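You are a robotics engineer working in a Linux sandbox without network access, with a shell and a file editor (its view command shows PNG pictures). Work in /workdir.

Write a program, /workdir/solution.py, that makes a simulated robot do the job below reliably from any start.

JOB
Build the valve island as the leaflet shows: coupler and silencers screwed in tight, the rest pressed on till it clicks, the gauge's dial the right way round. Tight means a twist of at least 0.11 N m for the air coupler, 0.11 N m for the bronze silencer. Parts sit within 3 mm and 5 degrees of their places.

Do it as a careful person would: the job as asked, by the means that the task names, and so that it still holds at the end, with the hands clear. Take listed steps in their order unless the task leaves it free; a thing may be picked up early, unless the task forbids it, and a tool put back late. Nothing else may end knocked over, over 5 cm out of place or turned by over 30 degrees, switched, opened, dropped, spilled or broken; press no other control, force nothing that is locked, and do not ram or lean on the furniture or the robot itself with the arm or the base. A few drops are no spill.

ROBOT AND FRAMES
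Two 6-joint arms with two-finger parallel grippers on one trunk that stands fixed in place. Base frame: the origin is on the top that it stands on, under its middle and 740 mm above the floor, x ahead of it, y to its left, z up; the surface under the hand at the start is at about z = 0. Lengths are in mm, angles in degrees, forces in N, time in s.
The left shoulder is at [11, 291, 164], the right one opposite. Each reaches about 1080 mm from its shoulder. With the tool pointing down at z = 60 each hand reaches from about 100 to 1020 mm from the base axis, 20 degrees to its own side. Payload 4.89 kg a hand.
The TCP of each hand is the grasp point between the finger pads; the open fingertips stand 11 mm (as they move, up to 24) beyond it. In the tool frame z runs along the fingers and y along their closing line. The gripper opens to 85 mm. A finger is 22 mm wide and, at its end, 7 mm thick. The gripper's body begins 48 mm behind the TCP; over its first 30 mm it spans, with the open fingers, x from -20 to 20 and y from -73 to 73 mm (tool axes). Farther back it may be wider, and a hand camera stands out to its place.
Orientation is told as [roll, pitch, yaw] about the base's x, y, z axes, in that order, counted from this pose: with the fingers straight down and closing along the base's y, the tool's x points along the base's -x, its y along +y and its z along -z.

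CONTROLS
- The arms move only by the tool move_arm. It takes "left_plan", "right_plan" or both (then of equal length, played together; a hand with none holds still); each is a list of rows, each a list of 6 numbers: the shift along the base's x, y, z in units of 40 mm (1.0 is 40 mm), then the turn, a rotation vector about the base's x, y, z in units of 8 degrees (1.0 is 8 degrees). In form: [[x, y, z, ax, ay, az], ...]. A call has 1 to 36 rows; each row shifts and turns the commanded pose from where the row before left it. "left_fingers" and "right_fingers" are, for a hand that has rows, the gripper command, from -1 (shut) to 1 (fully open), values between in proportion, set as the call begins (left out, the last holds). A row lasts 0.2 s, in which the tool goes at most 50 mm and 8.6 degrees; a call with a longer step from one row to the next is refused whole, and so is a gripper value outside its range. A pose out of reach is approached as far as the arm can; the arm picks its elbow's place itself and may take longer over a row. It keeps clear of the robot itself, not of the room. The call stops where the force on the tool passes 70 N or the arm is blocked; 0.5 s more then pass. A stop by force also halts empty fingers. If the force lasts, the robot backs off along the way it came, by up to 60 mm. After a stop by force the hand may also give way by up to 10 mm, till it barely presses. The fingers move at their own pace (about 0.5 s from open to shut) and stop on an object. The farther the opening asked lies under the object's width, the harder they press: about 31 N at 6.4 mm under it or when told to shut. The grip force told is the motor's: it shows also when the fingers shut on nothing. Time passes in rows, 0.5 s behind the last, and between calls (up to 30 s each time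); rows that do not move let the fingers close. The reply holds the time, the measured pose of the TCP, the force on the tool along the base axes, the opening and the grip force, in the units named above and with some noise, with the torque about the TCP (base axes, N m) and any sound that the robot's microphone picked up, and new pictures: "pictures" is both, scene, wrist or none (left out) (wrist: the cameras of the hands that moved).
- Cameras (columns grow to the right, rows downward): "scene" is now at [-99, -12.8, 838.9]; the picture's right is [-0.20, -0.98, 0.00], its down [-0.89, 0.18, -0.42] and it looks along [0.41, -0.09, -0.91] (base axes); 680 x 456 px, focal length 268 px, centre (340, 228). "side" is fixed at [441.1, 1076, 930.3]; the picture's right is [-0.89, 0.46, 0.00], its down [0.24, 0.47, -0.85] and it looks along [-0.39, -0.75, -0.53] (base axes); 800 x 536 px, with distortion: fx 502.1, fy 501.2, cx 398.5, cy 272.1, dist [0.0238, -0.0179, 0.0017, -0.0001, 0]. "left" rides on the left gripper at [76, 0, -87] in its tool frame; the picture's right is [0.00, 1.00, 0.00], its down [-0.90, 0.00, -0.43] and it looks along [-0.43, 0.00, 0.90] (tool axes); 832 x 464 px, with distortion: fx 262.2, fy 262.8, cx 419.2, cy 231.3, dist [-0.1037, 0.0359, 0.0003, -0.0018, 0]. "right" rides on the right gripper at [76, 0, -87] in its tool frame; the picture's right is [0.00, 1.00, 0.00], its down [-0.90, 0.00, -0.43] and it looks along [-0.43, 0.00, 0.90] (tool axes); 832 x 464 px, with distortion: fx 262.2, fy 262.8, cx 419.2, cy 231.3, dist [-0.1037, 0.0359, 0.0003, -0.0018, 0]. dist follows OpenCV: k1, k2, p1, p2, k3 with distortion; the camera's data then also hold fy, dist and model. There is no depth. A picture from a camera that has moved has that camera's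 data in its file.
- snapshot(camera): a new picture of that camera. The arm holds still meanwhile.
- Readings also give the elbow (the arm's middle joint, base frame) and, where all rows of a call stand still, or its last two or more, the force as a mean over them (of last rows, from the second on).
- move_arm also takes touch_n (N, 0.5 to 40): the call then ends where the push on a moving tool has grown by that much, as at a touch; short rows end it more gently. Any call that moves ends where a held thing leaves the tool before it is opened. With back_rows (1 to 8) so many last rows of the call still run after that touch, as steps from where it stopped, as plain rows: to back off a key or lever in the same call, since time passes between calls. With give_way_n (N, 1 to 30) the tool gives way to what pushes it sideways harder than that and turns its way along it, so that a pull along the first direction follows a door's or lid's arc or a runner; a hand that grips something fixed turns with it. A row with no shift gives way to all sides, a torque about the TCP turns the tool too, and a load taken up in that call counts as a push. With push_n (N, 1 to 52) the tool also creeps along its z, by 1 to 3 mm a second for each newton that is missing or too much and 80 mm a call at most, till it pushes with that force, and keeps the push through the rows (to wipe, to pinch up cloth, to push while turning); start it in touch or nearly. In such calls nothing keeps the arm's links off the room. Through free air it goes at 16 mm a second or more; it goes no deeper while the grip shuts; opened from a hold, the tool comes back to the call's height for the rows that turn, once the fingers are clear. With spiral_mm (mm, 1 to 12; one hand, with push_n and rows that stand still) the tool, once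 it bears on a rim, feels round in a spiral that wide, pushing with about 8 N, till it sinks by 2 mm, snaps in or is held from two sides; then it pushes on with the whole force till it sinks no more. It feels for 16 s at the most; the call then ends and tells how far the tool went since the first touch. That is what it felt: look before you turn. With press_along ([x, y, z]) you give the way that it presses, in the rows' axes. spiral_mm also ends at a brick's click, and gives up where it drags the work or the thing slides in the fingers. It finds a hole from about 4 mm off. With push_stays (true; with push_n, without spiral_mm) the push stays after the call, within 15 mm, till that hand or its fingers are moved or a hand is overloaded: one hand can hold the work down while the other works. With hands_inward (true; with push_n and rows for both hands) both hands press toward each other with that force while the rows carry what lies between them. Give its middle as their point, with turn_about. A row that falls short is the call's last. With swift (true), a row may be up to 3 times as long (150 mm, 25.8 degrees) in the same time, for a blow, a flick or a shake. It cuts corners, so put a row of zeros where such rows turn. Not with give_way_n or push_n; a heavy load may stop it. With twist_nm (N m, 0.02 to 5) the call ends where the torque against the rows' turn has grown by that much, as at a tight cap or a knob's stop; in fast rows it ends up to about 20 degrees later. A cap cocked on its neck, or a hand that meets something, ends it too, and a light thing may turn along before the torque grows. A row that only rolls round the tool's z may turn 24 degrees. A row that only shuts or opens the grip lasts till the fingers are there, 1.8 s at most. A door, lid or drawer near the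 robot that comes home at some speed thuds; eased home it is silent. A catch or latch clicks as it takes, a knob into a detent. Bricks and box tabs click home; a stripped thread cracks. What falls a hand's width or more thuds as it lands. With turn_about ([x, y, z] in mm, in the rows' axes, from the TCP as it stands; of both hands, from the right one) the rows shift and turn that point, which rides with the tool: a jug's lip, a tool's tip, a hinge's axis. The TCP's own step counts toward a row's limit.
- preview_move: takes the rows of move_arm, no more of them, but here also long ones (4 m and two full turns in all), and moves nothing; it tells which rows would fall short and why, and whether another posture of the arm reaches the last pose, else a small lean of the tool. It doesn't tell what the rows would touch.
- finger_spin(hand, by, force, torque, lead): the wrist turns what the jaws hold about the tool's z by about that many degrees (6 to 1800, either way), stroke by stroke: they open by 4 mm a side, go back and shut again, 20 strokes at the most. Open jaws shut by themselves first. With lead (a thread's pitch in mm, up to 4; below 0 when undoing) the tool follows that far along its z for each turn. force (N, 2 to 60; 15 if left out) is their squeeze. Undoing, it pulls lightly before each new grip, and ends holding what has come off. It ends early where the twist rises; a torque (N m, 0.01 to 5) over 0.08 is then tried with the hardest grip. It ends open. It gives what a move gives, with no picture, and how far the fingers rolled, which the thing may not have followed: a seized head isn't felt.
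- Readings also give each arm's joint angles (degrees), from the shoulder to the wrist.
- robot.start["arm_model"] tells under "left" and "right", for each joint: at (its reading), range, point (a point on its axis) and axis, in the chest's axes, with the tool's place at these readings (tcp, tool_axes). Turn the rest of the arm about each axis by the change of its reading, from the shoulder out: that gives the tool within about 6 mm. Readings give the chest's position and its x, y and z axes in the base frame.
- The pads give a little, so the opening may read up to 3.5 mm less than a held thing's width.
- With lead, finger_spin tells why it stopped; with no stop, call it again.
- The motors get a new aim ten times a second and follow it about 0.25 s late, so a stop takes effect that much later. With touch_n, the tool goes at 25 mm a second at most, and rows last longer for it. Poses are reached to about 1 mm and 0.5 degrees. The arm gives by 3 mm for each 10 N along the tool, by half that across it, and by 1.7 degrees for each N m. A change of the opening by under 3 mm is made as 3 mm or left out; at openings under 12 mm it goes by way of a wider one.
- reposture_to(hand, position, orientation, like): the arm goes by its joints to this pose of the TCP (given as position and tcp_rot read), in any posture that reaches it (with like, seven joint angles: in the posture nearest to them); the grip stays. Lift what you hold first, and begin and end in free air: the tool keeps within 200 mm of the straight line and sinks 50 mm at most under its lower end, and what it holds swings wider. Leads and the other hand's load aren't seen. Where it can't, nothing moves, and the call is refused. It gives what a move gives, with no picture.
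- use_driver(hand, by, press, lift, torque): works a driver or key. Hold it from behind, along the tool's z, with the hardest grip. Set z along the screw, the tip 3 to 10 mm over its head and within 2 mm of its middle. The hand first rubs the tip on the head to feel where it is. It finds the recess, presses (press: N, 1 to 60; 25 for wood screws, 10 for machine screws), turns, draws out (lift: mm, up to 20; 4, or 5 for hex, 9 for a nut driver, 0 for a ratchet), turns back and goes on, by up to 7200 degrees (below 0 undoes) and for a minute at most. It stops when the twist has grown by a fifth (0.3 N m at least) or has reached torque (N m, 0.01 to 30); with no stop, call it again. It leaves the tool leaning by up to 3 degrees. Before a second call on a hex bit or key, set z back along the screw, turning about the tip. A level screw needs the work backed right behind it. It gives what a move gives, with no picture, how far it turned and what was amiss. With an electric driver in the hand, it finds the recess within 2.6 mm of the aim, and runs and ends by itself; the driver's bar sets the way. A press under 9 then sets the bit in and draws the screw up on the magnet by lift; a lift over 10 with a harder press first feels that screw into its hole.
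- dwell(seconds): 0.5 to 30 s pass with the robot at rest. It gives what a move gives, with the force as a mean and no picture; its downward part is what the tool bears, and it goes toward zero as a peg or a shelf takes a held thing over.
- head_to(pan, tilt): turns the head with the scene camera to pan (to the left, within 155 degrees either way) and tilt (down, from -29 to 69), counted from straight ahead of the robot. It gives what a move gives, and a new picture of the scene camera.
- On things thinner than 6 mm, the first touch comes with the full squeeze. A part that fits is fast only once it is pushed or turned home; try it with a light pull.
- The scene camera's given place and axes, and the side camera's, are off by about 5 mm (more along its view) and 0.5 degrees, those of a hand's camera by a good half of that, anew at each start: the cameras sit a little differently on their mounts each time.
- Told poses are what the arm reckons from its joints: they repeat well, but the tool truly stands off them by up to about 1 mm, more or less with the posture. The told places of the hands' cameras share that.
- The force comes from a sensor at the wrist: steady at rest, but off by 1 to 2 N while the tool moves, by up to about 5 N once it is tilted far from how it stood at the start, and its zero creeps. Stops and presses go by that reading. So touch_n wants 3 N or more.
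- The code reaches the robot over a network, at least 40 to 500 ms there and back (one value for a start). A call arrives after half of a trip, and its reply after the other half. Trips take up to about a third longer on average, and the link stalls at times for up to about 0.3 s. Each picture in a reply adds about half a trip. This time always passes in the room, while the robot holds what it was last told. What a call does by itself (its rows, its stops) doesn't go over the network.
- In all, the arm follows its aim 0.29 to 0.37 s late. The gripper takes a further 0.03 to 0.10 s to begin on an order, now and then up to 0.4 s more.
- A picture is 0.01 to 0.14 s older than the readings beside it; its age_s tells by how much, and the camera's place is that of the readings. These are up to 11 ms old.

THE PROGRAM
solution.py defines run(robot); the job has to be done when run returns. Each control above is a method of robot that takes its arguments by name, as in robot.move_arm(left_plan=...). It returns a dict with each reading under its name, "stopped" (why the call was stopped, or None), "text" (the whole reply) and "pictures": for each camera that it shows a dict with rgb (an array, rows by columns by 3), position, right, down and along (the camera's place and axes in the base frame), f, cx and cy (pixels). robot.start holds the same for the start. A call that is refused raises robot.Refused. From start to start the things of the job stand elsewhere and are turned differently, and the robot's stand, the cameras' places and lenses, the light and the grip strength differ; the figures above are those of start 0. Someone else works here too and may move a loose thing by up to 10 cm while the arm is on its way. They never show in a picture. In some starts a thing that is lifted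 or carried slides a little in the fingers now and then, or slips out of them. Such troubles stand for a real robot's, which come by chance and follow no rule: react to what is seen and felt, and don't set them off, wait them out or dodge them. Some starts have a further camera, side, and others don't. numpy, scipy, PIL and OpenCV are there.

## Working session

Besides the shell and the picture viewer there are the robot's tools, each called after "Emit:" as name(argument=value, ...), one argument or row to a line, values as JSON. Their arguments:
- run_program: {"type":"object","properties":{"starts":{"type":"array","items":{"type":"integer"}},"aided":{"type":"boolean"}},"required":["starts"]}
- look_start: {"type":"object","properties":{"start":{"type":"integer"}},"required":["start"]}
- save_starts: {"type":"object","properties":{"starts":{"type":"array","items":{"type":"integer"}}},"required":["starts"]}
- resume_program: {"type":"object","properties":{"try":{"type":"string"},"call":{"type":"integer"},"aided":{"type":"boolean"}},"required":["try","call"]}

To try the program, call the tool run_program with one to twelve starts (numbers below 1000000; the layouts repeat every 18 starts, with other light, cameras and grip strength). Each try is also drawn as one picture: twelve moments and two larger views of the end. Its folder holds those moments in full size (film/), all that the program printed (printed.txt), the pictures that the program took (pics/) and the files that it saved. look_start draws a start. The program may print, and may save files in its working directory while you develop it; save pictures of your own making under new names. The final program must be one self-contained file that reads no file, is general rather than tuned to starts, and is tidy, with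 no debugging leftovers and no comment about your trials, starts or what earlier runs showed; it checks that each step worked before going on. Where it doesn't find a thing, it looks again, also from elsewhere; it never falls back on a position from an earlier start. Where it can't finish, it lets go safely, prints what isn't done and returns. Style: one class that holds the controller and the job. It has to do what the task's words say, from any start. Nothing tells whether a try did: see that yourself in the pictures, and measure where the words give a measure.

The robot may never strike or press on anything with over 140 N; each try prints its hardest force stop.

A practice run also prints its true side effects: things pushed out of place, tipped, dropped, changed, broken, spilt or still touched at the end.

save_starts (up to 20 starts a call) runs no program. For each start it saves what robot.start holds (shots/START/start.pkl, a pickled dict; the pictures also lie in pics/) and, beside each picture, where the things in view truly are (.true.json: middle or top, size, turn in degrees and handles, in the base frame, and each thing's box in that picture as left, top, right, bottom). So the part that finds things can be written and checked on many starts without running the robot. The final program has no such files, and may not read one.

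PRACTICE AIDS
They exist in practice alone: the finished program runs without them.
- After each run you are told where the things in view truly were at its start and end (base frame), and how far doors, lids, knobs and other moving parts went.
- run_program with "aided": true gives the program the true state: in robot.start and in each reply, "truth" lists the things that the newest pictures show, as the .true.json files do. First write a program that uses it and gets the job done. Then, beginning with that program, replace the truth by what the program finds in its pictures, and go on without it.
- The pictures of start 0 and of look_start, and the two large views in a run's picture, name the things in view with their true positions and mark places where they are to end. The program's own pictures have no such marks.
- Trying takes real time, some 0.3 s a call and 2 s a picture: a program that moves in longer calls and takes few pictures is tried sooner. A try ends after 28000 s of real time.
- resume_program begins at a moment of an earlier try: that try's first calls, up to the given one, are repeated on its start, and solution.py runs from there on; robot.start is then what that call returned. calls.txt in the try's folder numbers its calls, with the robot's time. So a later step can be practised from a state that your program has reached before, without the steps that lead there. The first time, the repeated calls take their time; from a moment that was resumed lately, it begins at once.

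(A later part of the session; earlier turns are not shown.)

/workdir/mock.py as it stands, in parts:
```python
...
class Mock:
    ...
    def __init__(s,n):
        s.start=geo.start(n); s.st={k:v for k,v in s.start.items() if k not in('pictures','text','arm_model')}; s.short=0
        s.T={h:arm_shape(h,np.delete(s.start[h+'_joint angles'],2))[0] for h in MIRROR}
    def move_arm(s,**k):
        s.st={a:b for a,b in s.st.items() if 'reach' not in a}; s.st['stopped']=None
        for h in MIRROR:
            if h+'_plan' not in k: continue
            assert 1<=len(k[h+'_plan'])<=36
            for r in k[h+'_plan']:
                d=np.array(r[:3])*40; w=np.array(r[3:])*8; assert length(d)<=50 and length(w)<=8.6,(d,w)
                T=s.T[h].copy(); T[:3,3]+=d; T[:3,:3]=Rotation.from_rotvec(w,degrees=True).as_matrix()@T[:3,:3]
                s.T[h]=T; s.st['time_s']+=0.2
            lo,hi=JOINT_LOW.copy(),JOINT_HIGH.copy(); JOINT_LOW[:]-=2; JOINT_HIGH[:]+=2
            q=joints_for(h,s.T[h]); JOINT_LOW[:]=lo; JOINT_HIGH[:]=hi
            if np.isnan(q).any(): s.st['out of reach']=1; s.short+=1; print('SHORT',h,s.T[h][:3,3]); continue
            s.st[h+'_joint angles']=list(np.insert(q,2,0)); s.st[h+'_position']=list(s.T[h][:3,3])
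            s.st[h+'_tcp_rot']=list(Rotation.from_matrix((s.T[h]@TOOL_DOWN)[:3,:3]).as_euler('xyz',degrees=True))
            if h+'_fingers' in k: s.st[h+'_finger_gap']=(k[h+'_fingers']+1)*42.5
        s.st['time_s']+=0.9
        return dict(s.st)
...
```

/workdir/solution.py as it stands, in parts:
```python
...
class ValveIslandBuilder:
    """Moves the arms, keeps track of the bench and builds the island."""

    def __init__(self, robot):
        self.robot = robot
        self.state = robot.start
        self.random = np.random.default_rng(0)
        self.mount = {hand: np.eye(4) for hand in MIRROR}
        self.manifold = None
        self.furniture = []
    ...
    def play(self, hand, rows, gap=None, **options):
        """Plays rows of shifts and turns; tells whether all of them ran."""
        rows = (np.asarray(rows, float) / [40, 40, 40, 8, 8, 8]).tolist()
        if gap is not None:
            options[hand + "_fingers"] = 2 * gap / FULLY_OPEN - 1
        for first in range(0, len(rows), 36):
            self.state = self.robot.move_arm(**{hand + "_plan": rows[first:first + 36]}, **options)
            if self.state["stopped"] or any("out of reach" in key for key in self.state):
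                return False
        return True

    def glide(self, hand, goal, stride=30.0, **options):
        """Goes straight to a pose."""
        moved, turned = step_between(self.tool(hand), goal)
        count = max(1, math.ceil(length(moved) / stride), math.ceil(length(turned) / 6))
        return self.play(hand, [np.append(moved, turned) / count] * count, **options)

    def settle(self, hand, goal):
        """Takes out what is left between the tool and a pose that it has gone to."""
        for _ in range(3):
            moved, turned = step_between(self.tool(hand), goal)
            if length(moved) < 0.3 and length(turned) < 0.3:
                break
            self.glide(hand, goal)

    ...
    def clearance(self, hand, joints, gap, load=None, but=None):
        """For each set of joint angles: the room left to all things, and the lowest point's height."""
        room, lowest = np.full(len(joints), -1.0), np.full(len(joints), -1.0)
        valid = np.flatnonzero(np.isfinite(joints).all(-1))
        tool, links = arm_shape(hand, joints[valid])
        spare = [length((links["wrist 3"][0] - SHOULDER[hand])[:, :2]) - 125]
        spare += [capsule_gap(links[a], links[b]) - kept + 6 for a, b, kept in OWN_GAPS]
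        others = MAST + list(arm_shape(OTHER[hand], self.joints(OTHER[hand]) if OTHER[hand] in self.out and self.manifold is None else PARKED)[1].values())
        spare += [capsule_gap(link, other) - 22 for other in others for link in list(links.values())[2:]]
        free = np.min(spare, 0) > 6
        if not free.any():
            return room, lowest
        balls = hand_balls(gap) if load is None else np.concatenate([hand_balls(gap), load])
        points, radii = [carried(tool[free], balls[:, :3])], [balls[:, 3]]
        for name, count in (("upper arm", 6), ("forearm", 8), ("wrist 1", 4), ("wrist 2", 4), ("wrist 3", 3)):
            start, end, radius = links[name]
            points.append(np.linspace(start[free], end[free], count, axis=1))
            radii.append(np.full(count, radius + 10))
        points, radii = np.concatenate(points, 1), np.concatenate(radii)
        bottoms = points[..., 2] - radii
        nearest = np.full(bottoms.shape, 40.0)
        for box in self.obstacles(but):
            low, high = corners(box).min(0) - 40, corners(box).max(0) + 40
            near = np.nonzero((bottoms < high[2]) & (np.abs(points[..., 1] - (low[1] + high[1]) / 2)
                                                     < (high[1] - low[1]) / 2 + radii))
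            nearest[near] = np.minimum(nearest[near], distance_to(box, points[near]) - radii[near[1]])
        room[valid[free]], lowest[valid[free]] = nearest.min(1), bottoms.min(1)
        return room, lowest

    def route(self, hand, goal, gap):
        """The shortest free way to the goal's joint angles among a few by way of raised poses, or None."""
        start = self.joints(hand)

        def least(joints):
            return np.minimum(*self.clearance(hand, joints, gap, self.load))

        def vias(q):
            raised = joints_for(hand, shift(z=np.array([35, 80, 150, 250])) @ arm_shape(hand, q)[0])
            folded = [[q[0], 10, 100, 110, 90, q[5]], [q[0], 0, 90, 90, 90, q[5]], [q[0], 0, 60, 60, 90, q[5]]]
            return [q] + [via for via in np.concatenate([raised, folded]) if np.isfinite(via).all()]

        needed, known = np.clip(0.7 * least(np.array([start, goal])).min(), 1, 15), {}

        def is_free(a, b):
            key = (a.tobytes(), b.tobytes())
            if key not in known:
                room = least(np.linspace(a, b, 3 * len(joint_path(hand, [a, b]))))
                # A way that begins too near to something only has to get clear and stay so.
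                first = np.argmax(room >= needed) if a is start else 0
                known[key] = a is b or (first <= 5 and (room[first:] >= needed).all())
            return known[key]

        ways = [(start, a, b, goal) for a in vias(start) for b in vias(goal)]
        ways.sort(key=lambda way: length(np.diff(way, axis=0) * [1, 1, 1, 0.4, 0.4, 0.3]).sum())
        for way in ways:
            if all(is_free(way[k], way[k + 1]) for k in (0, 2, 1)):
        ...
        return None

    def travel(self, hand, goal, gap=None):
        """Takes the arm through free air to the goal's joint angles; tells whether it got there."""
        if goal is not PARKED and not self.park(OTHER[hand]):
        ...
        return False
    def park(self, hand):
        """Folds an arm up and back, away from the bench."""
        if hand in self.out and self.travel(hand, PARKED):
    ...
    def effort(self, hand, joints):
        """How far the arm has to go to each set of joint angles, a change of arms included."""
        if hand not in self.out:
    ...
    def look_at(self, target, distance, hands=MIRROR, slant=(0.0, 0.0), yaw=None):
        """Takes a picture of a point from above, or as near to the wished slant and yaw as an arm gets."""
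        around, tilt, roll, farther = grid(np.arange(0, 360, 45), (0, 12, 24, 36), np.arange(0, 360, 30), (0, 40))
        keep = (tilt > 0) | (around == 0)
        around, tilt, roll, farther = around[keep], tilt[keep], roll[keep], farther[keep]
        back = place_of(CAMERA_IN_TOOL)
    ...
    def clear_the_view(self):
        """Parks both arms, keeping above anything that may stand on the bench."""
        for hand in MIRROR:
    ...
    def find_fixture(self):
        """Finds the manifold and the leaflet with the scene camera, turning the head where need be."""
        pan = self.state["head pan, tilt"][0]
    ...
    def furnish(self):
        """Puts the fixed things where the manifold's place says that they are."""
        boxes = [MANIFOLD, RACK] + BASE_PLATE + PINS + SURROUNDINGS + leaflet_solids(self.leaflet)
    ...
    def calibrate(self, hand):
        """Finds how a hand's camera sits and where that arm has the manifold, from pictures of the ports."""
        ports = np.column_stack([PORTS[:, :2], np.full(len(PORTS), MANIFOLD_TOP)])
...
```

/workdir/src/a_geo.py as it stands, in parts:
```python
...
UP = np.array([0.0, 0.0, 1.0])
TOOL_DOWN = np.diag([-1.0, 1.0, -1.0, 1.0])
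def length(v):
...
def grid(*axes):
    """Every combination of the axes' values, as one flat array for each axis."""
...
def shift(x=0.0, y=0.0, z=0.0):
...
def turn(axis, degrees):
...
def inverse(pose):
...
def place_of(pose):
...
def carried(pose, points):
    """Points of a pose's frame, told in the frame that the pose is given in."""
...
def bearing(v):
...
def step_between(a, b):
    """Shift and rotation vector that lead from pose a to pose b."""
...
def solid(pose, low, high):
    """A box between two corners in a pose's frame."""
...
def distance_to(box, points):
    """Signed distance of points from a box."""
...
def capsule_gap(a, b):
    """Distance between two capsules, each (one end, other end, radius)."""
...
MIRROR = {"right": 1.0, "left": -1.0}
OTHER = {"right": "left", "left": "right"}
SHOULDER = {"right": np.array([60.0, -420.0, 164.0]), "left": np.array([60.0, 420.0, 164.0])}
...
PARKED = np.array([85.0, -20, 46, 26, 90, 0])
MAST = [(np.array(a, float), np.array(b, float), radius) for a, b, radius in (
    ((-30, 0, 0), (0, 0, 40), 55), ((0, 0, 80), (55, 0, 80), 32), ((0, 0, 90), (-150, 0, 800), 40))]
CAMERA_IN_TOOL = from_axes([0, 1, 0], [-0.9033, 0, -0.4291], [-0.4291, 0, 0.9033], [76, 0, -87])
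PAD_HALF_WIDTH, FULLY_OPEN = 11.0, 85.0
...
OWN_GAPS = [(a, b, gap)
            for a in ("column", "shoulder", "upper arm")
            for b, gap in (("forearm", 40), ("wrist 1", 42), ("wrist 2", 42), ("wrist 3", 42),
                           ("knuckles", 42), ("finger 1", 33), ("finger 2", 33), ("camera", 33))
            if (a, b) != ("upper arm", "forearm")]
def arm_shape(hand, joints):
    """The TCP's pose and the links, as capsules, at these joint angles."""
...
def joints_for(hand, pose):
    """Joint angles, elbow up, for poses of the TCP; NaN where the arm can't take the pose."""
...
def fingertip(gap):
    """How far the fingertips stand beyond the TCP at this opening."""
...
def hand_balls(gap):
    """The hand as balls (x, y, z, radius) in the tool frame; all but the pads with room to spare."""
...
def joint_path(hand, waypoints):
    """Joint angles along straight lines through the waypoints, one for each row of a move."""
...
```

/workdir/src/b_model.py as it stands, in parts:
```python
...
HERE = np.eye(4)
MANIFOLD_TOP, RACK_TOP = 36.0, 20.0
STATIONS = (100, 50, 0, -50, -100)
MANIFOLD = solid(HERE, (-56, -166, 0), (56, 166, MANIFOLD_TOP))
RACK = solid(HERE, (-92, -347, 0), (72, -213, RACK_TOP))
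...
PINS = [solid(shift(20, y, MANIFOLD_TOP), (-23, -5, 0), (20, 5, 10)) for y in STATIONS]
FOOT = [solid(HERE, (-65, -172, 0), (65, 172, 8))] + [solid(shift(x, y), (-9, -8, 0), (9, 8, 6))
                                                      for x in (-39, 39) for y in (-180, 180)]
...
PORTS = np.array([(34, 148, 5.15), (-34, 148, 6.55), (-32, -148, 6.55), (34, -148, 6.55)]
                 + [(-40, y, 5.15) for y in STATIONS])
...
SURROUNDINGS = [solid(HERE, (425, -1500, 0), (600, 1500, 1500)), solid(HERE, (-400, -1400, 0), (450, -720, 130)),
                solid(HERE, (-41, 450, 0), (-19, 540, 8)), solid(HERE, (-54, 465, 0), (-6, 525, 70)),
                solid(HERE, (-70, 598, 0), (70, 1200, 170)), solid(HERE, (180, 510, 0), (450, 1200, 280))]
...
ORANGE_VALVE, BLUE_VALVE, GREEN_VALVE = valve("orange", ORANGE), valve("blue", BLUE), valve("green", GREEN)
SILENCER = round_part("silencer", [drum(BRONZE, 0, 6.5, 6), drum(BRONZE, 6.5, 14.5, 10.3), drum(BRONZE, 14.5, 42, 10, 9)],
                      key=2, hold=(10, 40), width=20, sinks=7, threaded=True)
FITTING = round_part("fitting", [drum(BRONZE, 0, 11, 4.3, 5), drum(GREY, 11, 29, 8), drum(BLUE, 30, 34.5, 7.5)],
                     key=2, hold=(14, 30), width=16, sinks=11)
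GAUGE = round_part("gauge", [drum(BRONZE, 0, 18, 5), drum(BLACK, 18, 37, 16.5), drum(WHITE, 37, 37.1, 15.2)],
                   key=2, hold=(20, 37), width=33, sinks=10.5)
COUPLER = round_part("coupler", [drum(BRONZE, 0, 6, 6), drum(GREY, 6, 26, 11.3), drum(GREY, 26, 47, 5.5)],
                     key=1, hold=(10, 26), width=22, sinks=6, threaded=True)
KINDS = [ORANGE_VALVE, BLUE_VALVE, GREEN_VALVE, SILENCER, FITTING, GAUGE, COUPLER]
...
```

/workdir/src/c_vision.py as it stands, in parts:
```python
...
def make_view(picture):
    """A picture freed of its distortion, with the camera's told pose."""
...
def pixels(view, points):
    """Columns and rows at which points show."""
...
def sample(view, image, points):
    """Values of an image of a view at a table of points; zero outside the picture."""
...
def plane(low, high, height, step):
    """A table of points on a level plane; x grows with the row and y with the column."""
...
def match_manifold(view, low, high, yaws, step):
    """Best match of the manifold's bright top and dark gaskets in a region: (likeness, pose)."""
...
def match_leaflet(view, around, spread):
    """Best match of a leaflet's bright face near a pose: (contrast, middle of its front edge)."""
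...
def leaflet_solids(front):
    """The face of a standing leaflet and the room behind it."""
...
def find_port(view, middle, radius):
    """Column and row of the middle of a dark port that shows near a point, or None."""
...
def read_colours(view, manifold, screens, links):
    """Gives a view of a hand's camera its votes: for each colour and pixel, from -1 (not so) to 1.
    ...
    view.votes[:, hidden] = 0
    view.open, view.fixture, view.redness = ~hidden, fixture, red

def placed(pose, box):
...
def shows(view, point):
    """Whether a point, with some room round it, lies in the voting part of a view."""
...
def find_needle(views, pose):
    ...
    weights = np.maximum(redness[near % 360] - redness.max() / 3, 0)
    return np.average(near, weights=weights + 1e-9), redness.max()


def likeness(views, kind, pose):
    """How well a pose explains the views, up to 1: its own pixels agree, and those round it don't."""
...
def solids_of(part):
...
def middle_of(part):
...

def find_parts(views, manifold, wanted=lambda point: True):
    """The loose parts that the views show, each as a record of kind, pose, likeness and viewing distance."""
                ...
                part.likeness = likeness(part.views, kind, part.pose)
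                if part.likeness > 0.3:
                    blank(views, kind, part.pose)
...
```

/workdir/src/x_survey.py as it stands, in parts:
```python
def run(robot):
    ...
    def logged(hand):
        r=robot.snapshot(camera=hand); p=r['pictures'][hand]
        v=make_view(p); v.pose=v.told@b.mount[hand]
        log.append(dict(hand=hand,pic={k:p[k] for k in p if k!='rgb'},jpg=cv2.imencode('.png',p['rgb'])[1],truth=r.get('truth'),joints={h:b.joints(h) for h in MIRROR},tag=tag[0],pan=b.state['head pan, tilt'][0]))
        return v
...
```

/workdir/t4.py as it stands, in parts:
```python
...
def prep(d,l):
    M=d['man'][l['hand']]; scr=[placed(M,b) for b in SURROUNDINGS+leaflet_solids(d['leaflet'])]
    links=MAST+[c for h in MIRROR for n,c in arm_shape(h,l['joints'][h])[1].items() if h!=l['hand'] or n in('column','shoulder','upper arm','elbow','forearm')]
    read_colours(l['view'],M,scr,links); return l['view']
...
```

```bash
cd /workdir && python - <<'E'
s=open('src/c_vision.py').read()
s=s.replace("view.open, view.fixture, view.redness = ~hidden, fixture, red","view.open, view.fixture, view.redness, view.light = ~hidden, fixture, red, light")
s=s.replace('''    return np.average(near, weights=weights + 1e-9), redness.max()
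''','''    bright = min(np.mean(sample(view, view.light, dial) > 0.3) for view in views) > 0.7
    return np.average(near, weights=weights + 1e-9), bright * (redness.max() - np.quantile(redness, 0.88))
''')
s=s.replace("def find_parts(views, manifold, wanted=lambda point: True):","def find_parts(views, manifold, wanted=lambda point: True, least=0.3):").replace("if part.likeness > 0.3:","if part.likeness > least:")
open('src/c_vision.py','w').write(s)

s=open('src/b_model.py').read()
s+='''
# The leaflet's steps: which part goes where on the manifold.
STEPS = ([(COUPLER, -34, 148), (SILENCER, -32, -148), (SILENCER, 34, -148)]
         + [(kind, 20, y) for kind, y in zip((ORANGE_VALVE, BLUE_VALVE, GREEN_VALVE, BLUE_VALVE, GREEN_VALVE), STATIONS)]
         + [(FITTING, -40, y) for y in STATIONS] + [(GAUGE, 34, 148)])
# The twist that threads are tightened to, well over the 0.11 N m asked for, and their pitch.
TIGHT, PITCH = 0.2, 1.5
# How high over a grasp or a place the hand begins and ends its straight way down and up.
HOVER = 55.0


def grips_for(kind):
    """The ways to hold a part: the TCP's poses in the part's frame, and for each its width, lean and cost.

    The lean is the angle between the fingers and the part's axis. Leaning fingers reach as far round
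    the part as the bench allows when it lies there.
    """
    low, high = kind.hold
    held = np.stack(grid((0,), (0,), np.arange(low, high + 1)), -1)
    sides = [(0, kind.widths[0], kind.widths[0] / 2)] if kind.round else [
        (side, kind.widths[side % 180 // 90], kind.widths[1 - side % 180 // 90] / 2) for side in (0, 90, 180, 270)]
    grips = []
    for (side, width, depth), lean, shallow in itertools.product(sides, np.arange(0, 181, 7.5), (0, 2.5)):
        sine, cosine = math.sin(math.radians(lean)), math.cos(math.radians(lean))
        beyond = min(depth - PAD_HALF_WIDTH * abs(cosine) - 1.8, 5) - shallow if sine > 0.3 else 0
        heights = np.arange(low, high + 1) + (shallow if sine <= 0.3 else 0)
        tips = turn("z", side) @ shift(-beyond, 0, heights) @ turn("y", lean) @ TOOL_DOWN
        on_pad = carried(inverse(tips), held)
        contact = np.clip(np.minimum(PAD_HALF_WIDTH - np.abs(on_pad[..., 0]), -on_pad[..., 2]) / 2, 0, 1)
        off_middle = np.abs((contact * held[:, 2]).sum(1) / (contact.sum(1) + 1e-9) - (low + high) / 2)
        best = (contact.sum(1) - 0.2 * off_middle).argmax()
        if contact[best].sum() > 4.5:
            grips += [(tips[best] @ turn("z", flip), width, lean, 2 * max(12 - contact[best].sum(), 0) + shallow)
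                      for flip in (0, 180)]
    # End to end, for a part that lies with no room at its sides.
    for side, flip in itertools.product((0,) if kind.round else (90, 270), (0, 180)):
        tip = (shift(0 if kind.round else 18, 0, kind.height / 2) @ turn("z", side) @ turn("y", 90)
               @ TOOL_DOWN @ turn("z", 90 + flip) @ shift(z=3.5))
        grips.append((tip, kind.height, 90, 30))
    tips, widths, leans, costs = map(np.array, zip(*grips))
    return Record(poses=tips @ shift(z=[-fingertip(width) for width in widths]), widths=widths, leans=leans, costs=costs)


def upright(pose):
    return pose[2, 2] > 0.99


def alike(kind, pose):
    """All the poses in which a part is the same as in this one, counted from the one with x uppermost."""
    if not kind.round:
        return pose[None]
    return pose @ turn("z", (0 if abs(pose[2, 2]) > 0.99 else bearing(pose[2, :2])) + np.arange(0, 360, 15))
'''
open('src/b_model.py','w').write(s)
E
cat > src/d_ctrl.py <<'E'
# ---------------------------------------------------------------------------------------------
# The controller and the job
# ---------------------------------------------------------------------------------------------

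class ValveIslandBuilder:
    """Moves the arms, keeps track of the bench and builds the island."""

    def __init__(self, robot):
        self.robot = robot
        self.state = robot.start
        self.random = np.random.default_rng(0)
        self.mount = {hand: np.eye(4) for hand in MIRROR}
        self.manifold = self.leaflet = None
        self.manifold_for = {}
        self.furniture, self.loose, self.fitted = [], [], []
        self.out = set(MIRROR)
        self.held = None
        self.grips = {kind.name: grips_for(kind) for kind in KINDS}

    # ----- readings and plain moves -----

    def tool(self, hand):
        pose = shift(*self.state[hand + "_position"])
        pose[:3, :3] = Rotation.from_euler("xyz", self.state[hand + "_tcp_rot"], degrees=True).as_matrix()
        return pose @ TOOL_DOWN

    def joints(self, hand):
        return np.delete(np.array(self.state[hand + "_joint angles"], float), 2)

    def gap(self, hand):
        return min(max(self.state[hand + "_finger_gap"], 0.0), FULLY_OPEN)

    def play(self, hand, rows, gap=None, **options):
        """Plays rows of shifts and turns; tells whether all of them ran."""
        rows = (np.asarray(rows, float) / [40, 40, 40, 8, 8, 8]).tolist()
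        if gap is not None:
            options[hand + "_fingers"] = 2 * min(gap / FULLY_OPEN, 1) - 1
        for first in range(0, len(rows), 36):
            self.state = self.robot.move_arm(**{hand + "_plan": rows[first:first + 36]}, **options)
            if self.state["stopped"] or any("out of reach" in key for key in self.state):
                return False
        return True

    def glide(self, hand, goal, stride=25.0, **options):
        """Goes straight to a pose."""
        moved, turned = step_between(self.tool(hand), goal)
        count = max(1, math.ceil(length(moved) / stride), math.ceil(length(turned) / 6))
        return self.play(hand, [np.append(moved, turned) / count] * count, **options)

    def rise(self, hand, height, **options):
        return self.glide(hand, shift(z=height) @ self.tool(hand), **options)

    def settle(self, hand, goal):
        """Takes out what is left between the tool and a pose that it has gone to."""
        for _ in range(3):
            moved, turned = step_between(self.tool(hand), goal)
            if length(moved) < 0.3 and length(turned) < 0.3:
                break
            self.glide(hand, goal)

    def set_fingers(self, hand, gap):
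        self.play(hand, np.zeros((2, 6)), gap=gap)

    # ----- keeping clear of things -----

    def obstacles(self, but=None):
        return self.furniture + [box for part in self.loose + self.fitted if part is not but for box in solids_of(part)]

    def clearance(self, hand, joints, balls, but=None):
        """For each set of joint angles: the room left to all things, and the lowest point's height."""
        room, lowest = np.full(len(joints), -1.0), np.full(len(joints), -1.0)
        valid = np.flatnonzero(np.isfinite(joints).all(-1))
        if not len(valid):
            return room, lowest
        tool, links = arm_shape(hand, joints[valid])
        other = OTHER[hand]
        others = MAST + list(arm_shape(other, self.joints(other) if self.manifold is None else PARKED)[1].values())
        others = [np.array(column, float)[:, None] for column in zip(*others)]
        spare = [length((links["wrist 3"][0] - SHOULDER[hand])[:, :2]) - 125]
        spare += [capsule_gap(links[a], links[b]) - kept + 6 for a, b, kept in OWN_GAPS]
        spare += [capsule_gap(link, others).min(0) - 22 for link in list(links.values())[2:]]
        free = np.min(spare, 0) > 6
        if not free.any():
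            return room, lowest
        points, radii = [carried(tool[free], balls[:, :3])], [balls[:, 3]]
        for name, count in (("upper arm", 6), ("forearm", 8), ("wrist 1", 4), ("wrist 2", 4), ("wrist 3", 3)):
            start, end, radius = links[name]
            points.append(np.linspace(start[free], end[free], count, axis=1))
            radii.append(np.full(count, radius + 10))
        points, radii = np.concatenate(points, 1), np.concatenate(radii)
        lows, highs = (points - radii[:, None]).min(1), (points + radii[:, None]).max(1)
        bottoms, nearest = points[..., 2] - radii, np.full(points.shape[:2], 20.0)
        for box in self.obstacles(but):
            reach = np.abs(box.pose[:3, :3]) @ box.half + 20
            low, high = place_of(box.pose) - reach, place_of(box.pose) + reach
            poses = np.flatnonzero(((lows < high) & (highs > low)).all(1))
            pose, ball = np.nonzero(bottoms[poses] < high[2])
            near = poses[pose], ball
            nearest[near] = np.minimum(nearest[near], distance_to(box, points[near]) - radii[ball])
        room[valid[free]], lowest[valid[free]] = nearest.min(1), bottoms.min(1)
        return room, lowest

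    def route(self, hand, goal, gap):
        """The shortest free way to the goal's joint angles among a few by way of raised poses, or None."""
        start, balls = self.joints(hand), hand_balls(gap)
        if self.held is not None:
            points = carried(inverse(self.held.grip), np.concatenate([piece.points for piece in self.held.part.kind.pieces]))
            balls = np.concatenate([balls, np.pad(points, ((0, 0), (0, 1)))])

        def vias(q):
            raised = joints_for(hand, shift(z=np.array([35, 80, 150, 250])) @ arm_shape(hand, q)[0])
            folded = [[q[0], 10, 100, 110, 90, q[5]], [q[0], 0, 90, 90, 90, q[5]], [q[0], 0, 60, 60, 90, q[5]]]
            return [q] + [via for via in np.concatenate([raised, folded]) if np.isfinite(via).all()]

        room, lowest = self.clearance(hand, np.array([start, goal]), balls)
        needed, floor, known = np.clip(0.7 * room.min(), 1, 14), np.clip(lowest.min() - 12, 1, 75), {}

        def is_free(a, b):
            key = (a.tobytes(), b.tobytes())
            if a is not b and key not in known:
                room, lowest = self.clearance(hand, np.linspace(a, b, 4 * len(joint_path(hand, [a, b]))), balls)
                free = (room >= needed) & (lowest >= floor)
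                # A way that begins too near to something only has to get clear and stay so.
                known[key] = free[min(np.argmax(free), 7) if a is start else 0:].all()
            return a is b or known[key]

        ways = [(start, a, b, goal) for a in vias(start) for b in vias(goal)]
        ways.sort(key=lambda way: length(np.diff(way, axis=0) * [1, 1, 1, 0.4, 0.4, 0.3]).sum())
        for way in ways:
            if all(is_free(way[k], way[k + 1]) for k in (0, 2, 1)):
                return [start] + [b for a, b in zip(way, way[1:]) if a is not b]
        return None

    def travel(self, hand, goal, gap=None):
        """Takes the arm through free air to the goal's joint angles; tells whether it got there."""
        if goal is not PARKED and not self.park(OTHER[hand]):
            return False
        for _ in range(2):
            way = self.route(hand, goal, self.gap(hand) if gap is None else gap)
            if way is None:
                return False
            poses, _ = arm_shape(hand, joint_path(hand, way))
            self.out.add(hand)
            self.play(hand, np.concatenate(step_between(poses[:-1], poses[1:]), -1), gap=gap)
            if self.held is not None and not self.holds():
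                return False
            if np.abs(self.joints(hand) - goal).max() < 4:
                return True
        return False

    def park(self, hand):
        """Folds an arm up and back, away from the bench."""
        if hand in self.out and self.travel(hand, PARKED):
            self.out.discard(hand)
        return hand not in self.out

    def effort(self, hand, joints):
        """How far the arm has to go to each set of joint angles, a change of arms included."""
        if hand not in self.out:
            return 260 + 0.3 * np.abs(joints[..., 5])
        return length((joints - self.joints(hand)) * [1, 1, 1, 0.5, 0.5, 0.5])

    # ----- finding the fixture -----

    def clear_the_view(self):
        """Parks both arms, keeping above anything that may stand on the bench."""
        for hand in MIRROR:
            self.rise(hand, max(0.0, 400 - self.tool(hand)[2, 3]))
        self.furniture = [solid(HERE, (420, -1500, 0), (1500, 1500, 290))]
        return all(self.park(hand) for hand in sorted(MIRROR, key=lambda hand: MIRROR[hand] * self.tool(hand)[1, 3]))

    def find_fixture(self):
        """Finds the manifold and the leaflet with the scene camera, turning the head where need be."""
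        pan = self.state["head pan, tilt"][0]
        for pan, tilt in ((pan, 66), (0, 62), (-40, 62), (40, 62), (-20, 52), (20, 52)):
            self.state = self.robot.head_to(pan=pan, tilt=tilt)
            view = make_view(self.state["pictures"]["scene"])
            score, pose = match_manifold(view, (60, -700), (640, 700), np.arange(-45, 46, 3), 4.0)
            if score > 0.6:
                middle, yaw = pose[:2, 3], bearing(pose[:3, 0])
                _, self.manifold = match_manifold(view, middle - 10, middle + 10, yaw + np.arange(-2, 2.1, 0.5), 2.0)
                _, front = match_leaflet(view, self.manifold @ shift(200), 180)
                self.leaflet = inverse(self.manifold) @ front
                self.furnish()
                return True
        return False

    def furnish(self):
        """Puts the fixed things where the manifold's place says that they are."""
        boxes = [MANIFOLD, RACK] + FOOT + PINS + SURROUNDINGS + leaflet_solids(self.leaflet)
        self.furniture = [placed(self.manifold, box) for box in boxes]

    def snapshot(self, hand):
        view = make_view(self.robot.snapshot(camera=hand)["pictures"][hand])
        view.pose, view.hand = view.told @ self.mount[hand], hand
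        return view

    def look_at(self, target, distance, hands=MIRROR, slant=(0.0, 0.0), yaw=None, unlike=None):
        """Takes a picture of a point from above, or as near to the wished slant and yaw as an arm gets.

        With an earlier view as unlike, the camera keeps away from where it stood for that one.
        """
        around, tilt, roll, farther = grid(np.arange(0, 360, 45), (0, 12, 24, 36), np.arange(0, 360, 30), (0, 40))
        keep = (tilt > 0) | (around == 0)
        around, tilt, roll, farther = around[keep], tilt[keep], roll[keep], farther[keep]
        back = place_of(CAMERA_IN_TOOL)
        poses = (shift(*target) @ turn("z", around) @ turn("y", tilt) @ turn("z", roll - around) @ TOOL_DOWN
                 @ shift(0.1 * distance - back[0], 0, -back[2] - distance - farther))
        cost = 10 * length(tilt[:, None] * turn("z", around)[:, :2, 0] - slant) + 2 * farther
        cost += self.random.uniform(0, 15, len(cost))
        if yaw is not None:
            cost += 2 * np.abs((roll - yaw + 180) % 360 - 180)
        if unlike is not None:
            cost += 15 * np.maximum(70 - length((place_of(poses @ CAMERA_IN_TOOL) - place_of(unlike.pose))[:, :2]), 0)
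        choices = []
        for hand in hands:
            joints = joints_for(hand, poses)
            reached = np.flatnonzero(np.isfinite(joints).all(1))
            choices += zip(cost[reached] + 0.6 * self.effort(hand, joints[reached]), itertools.repeat(hand), joints[reached])
        choices.sort(key=lambda choice: choice[0])
        for first in range(0, len(choices), 40):
            some = choices[first:first + 40]
            free = {hand: np.minimum(*self.clearance(hand, np.array([goal for *_, goal in some]), hand_balls(FULLY_OPEN))) > 14
                    for hand in {hand for _, hand, _ in some}}
            for hand, goal in [(hand, goal) for k, (_, hand, goal) in enumerate(some) if free[hand][k]][:2]:
                if self.travel(hand, goal, FULLY_OPEN):
                    return self.snapshot(hand)
        return None

    def calibrate(self, hand):
        """Finds how a hand's camera sits and where that arm has the manifold, from pictures of the ports."""
        ports = np.column_stack([PORTS[:, :2], np.full(len(PORTS), MANIFOLD_TOP)])
        views = []
        for along, distance, slant, yaw in ((0, 250, (0, 0), 0), (90, 170, (0, 0), 0), (70, 200, (0, 24), 90),
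                                            (0, 220, (-24, 0), 180), (-70, 200, (0, -24), -90), (-90, 170, (0, 0), 0)):
            target = carried(self.manifold, [[-10, along, MANIFOLD_TOP]])[0]
            views.append(self.look_at(target, distance, [hand], slant, yaw))
        views = [view for view in views if view is not None]

        def unpack(x):
            mount = shift(*x[:3])
            mount[:3, :3] = Rotation.from_rotvec(x[3:6], degrees=True).as_matrix()
            for view in views:
                view.pose = view.told @ mount
            return mount, shift(x[6], x[7], x[9]) @ turn("z", x[8])

        def errors(x):
            places = carried(unpack(x)[1], ports)
            return np.concatenate([pixels(view, places[k]) - seen for view, k, seen in sightings]
                                  + [x[:3] / 8, x[3:6], x[9:]])

        x = np.array([0, 0, 0, 0, 0, 0, *self.manifold[:2, 3], bearing(self.manifold[:3, 0]), 0])
        guesses = [match_manifold(view, x[6:8] - 30, x[6:8] + 30, x[8] + np.arange(-2, 3), 1.5)[1] for view in views]
        for _ in range(3):
            sightings = [(view, k, find_port(view, place, PORTS[k, 2]))
                         for view, guess in zip(views, guesses) for k, place in enumerate(carried(guess, ports))]
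            sightings = [sighting for sighting in sightings if sighting[2] is not None]
            if len(sightings) < 12:
                return False
            fit = least_squares(errors, x, loss="soft_l1", f_scale=0.5)
            x = fit.x
            guesses = [unpack(x)[1]] * len(views)
        if np.median(np.abs(fit.fun)) > 0.7:
            return False
        self.mount[hand], self.manifold = unpack(x)
        self.manifold_for[hand] = self.manifold
        self.furnish()
        return True

    # ----- finding the parts -----

    def study(self, target, distance, hands=MIRROR, unlike=None):
        """Like look_at, with the picture's colours read."""
        view = self.look_at(target, distance, hands, unlike=unlike)
        if view is not None:
            manifold = self.manifold_for.get(view.hand, self.manifold)
            screens = [placed(manifold, box) for box in SURROUNDINGS + leaflet_solids(self.leaflet)]
            screens += [Record(pose=box.pose, half=box.half + 2.5) for part in self.fitted for box in solids_of(part)]
            own, other = (list(arm_shape(hand, self.joints(hand))[1].values()) for hand in (view.hand, OTHER[view.hand]))
            read_colours(view, manifold, screens, MAST + own[:5] + other)
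        return view

    def take_stock(self, views, wanted=lambda point: True, least=0.3):
        """Brings the list of loose parts up to date with what the views show."""
        gone = [part for part in self.loose if wanted(middle_of(part)) for seeing in
                [[view for view in views if shows(view, middle_of(part))]]
                if seeing and likeness(seeing, part.kind, part.pose) < -0.1]
        found = find_parts(views, self.manifold_for.get(views[0].hand, self.manifold), wanted, least)
        gone += [part for part in self.loose
                 if any(distance_to(box, middle_of(part)) < 3 for new in found for box in solids_of(new))]
        self.loose = [part for part in self.loose if all(part is not other for other in gone)] + found
        return found

    def survey(self, low, high):
        """Looks over a part of the bench, told in the manifold's frame, and takes stock."""
        unseen = carried(self.manifold, plane(low, high, 0, 45).reshape(-1, 3) + self.random.uniform(0, 20, 3) * [1, 1, 0])
        unseen = unseen[np.min([distance_to(box, unseen) for box in self.furniture[-1:]], 0) > 15]
        unseen = unseen[np.min([length((unseen - base)[:, :2]) for base in [0 * UP, *SHOULDER.values()]], 0) > 75]
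        side, views = -1 if "right" in self.out else 1, []
        while len(unseen):
            first = unseen[np.argmax(side * unseen[:, 1] // 200 * 1000 - length(unseen - place_of(views[-1].pose) if views else unseen))]
            view = self.study(unseen[length(unseen - first) < 190].mean(0), 310)
            done = length(unseen - first) < 1
            if view is not None:
                views.append(view)
                done |= [shows(view, cell) and length(cell - place_of(view.pose)) < 420 for cell in unseen]
            if done.sum() < 4:
                done |= length(unseen - first) < 100
            unseen = unseen[~done]
        return self.take_stock(views) if views else []

    def inspect(self, point, hands=MIRROR, distance=175):
        """Takes stock round a point from two near views; gives the parts that it found."""
        point = point * [1, 1, 0] + UP * max(point[2] - 15, 0)
        views = [self.study(point, distance, hands) or self.study(point, distance)]
        if views[0] is None:
            return []
        views.append(self.study(point, distance, [views[0].hand], unlike=views[0]))
        return self.take_stock([view for view in views if view is not None],
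                               lambda other: length(other - point) < distance - 25, 0.42)
E
cat > src/e_job.py <<'E'

    # ----- planning -----

    def access(self, hand, poses, grips, chosen, spare, but):
        """For each chosen grip: the cost of the best way to have it on a part in one of these poses, and that tool pose."""
        tools = poses[:, None] @ grips.poses
        lean = np.degrees(np.arccos(np.clip(-tools[..., 2, 2], -1, 1)))
        costs = np.full(lean.shape, np.inf)
        for width in np.unique(grips.widths[chosen]):
            where = np.nonzero(chosen & (grips.widths == width) & (lean < 63) & (np.abs(tools[..., 2, 1]) < 0.28))
            low, high = joints_for(hand, tools[where]), joints_for(hand, shift(z=HOVER) @ tools[where])
            reached = np.abs(high - low).max(1, initial=0) < 40
            where, low, high = (where[0][reached], where[1][reached]), low[reached], high[reached]
            balls = np.concatenate([hand_balls(width + spare), hand_balls(width)[:20]])
            room, lowest = self.clearance(hand, low, balls, but)
            free = (room > 0.8) & (lowest > 1)
            free[free] = self.clearance(hand, high[free], balls, but)[0] > 3
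            costs[where] = np.where(free, 5 * np.maximum(5 - room, 0) + (lean[where] / 14) ** 2
                                    + 60 * np.abs(tools[where][:, 2, 1]) + 0.03 * self.effort(hand, high), np.inf)
        costs += self.random.uniform(0, 2, costs.shape)
        return costs.min(0), tools[costs.argmin(0), np.arange(len(grips.poses))]

    def picks(self, part, hand, chosen):
        """For each chosen grip: the cost of taking a part with it, the tool's pose and the opening."""
        grips, poses = self.grips[part.kind.name], alike(part.kind, part.pose)
        (wide, wide_tools), (narrow, narrow_tools) = (self.access(hand, poses, grips, chosen, spare, part) for spare in (15, 6))
        tight = narrow + 12 < wide
        return Record(costs=np.where(tight, narrow + 12, wide) + grips.costs, gaps=grips.widths + np.where(tight, 6, 15),
                      tools=np.where(tight[:, None, None], narrow_tools, wide_tools))

    def transfer(self, part, hand, picks, places):
        """The best move that takes a part to one of the places, as a record, or None."""
        grips = self.grips[part.kind.name]
        costs, tools = self.access(hand, places, grips, np.isfinite(picks.costs), 8, part)
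        k = (costs + picks.costs).argmin()
        if np.isinf(costs[k]):
            return None
        return Record(part=part, hand=hand, cost=costs[k] + picks.costs[k], grip=grips.poses[k], width=grips.widths[k],
                      gap=picks.gaps[k], pick=picks.tools[k], place=tools[k], final=False)

    def plan_fitting(self, part, home):
        """The move that fits a part as it stands, or None."""
        kind, grips, moves = part.kind, self.grips[part.kind.name], []
        for hand, manifold in self.manifold_for.items() if part.pose[2, 2] > 0.95 else ():
            picks = self.picks(part, hand, (grips.leans <= (0 if kind.threaded else 30)) & (grips.widths <= kind.widths[-1]))
            picks.costs += 0.3 * grips.widths
            if kind is GAUGE:
                # Its dial has to face the right way, so each grip is taken at each bearing on its own.
                for pose in alike(kind, part.pose):
                    picks = self.picks(part, hand, grips.leans <= 30)
            moves.append(self.transfer(part, hand, picks, alike(kind, manifold @ home)))
        move = min(filter(None, moves), key=lambda move: move.cost, default=None)
        if move is not None:
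            move.final = True
        return move
E
```

```text
(no output)
```

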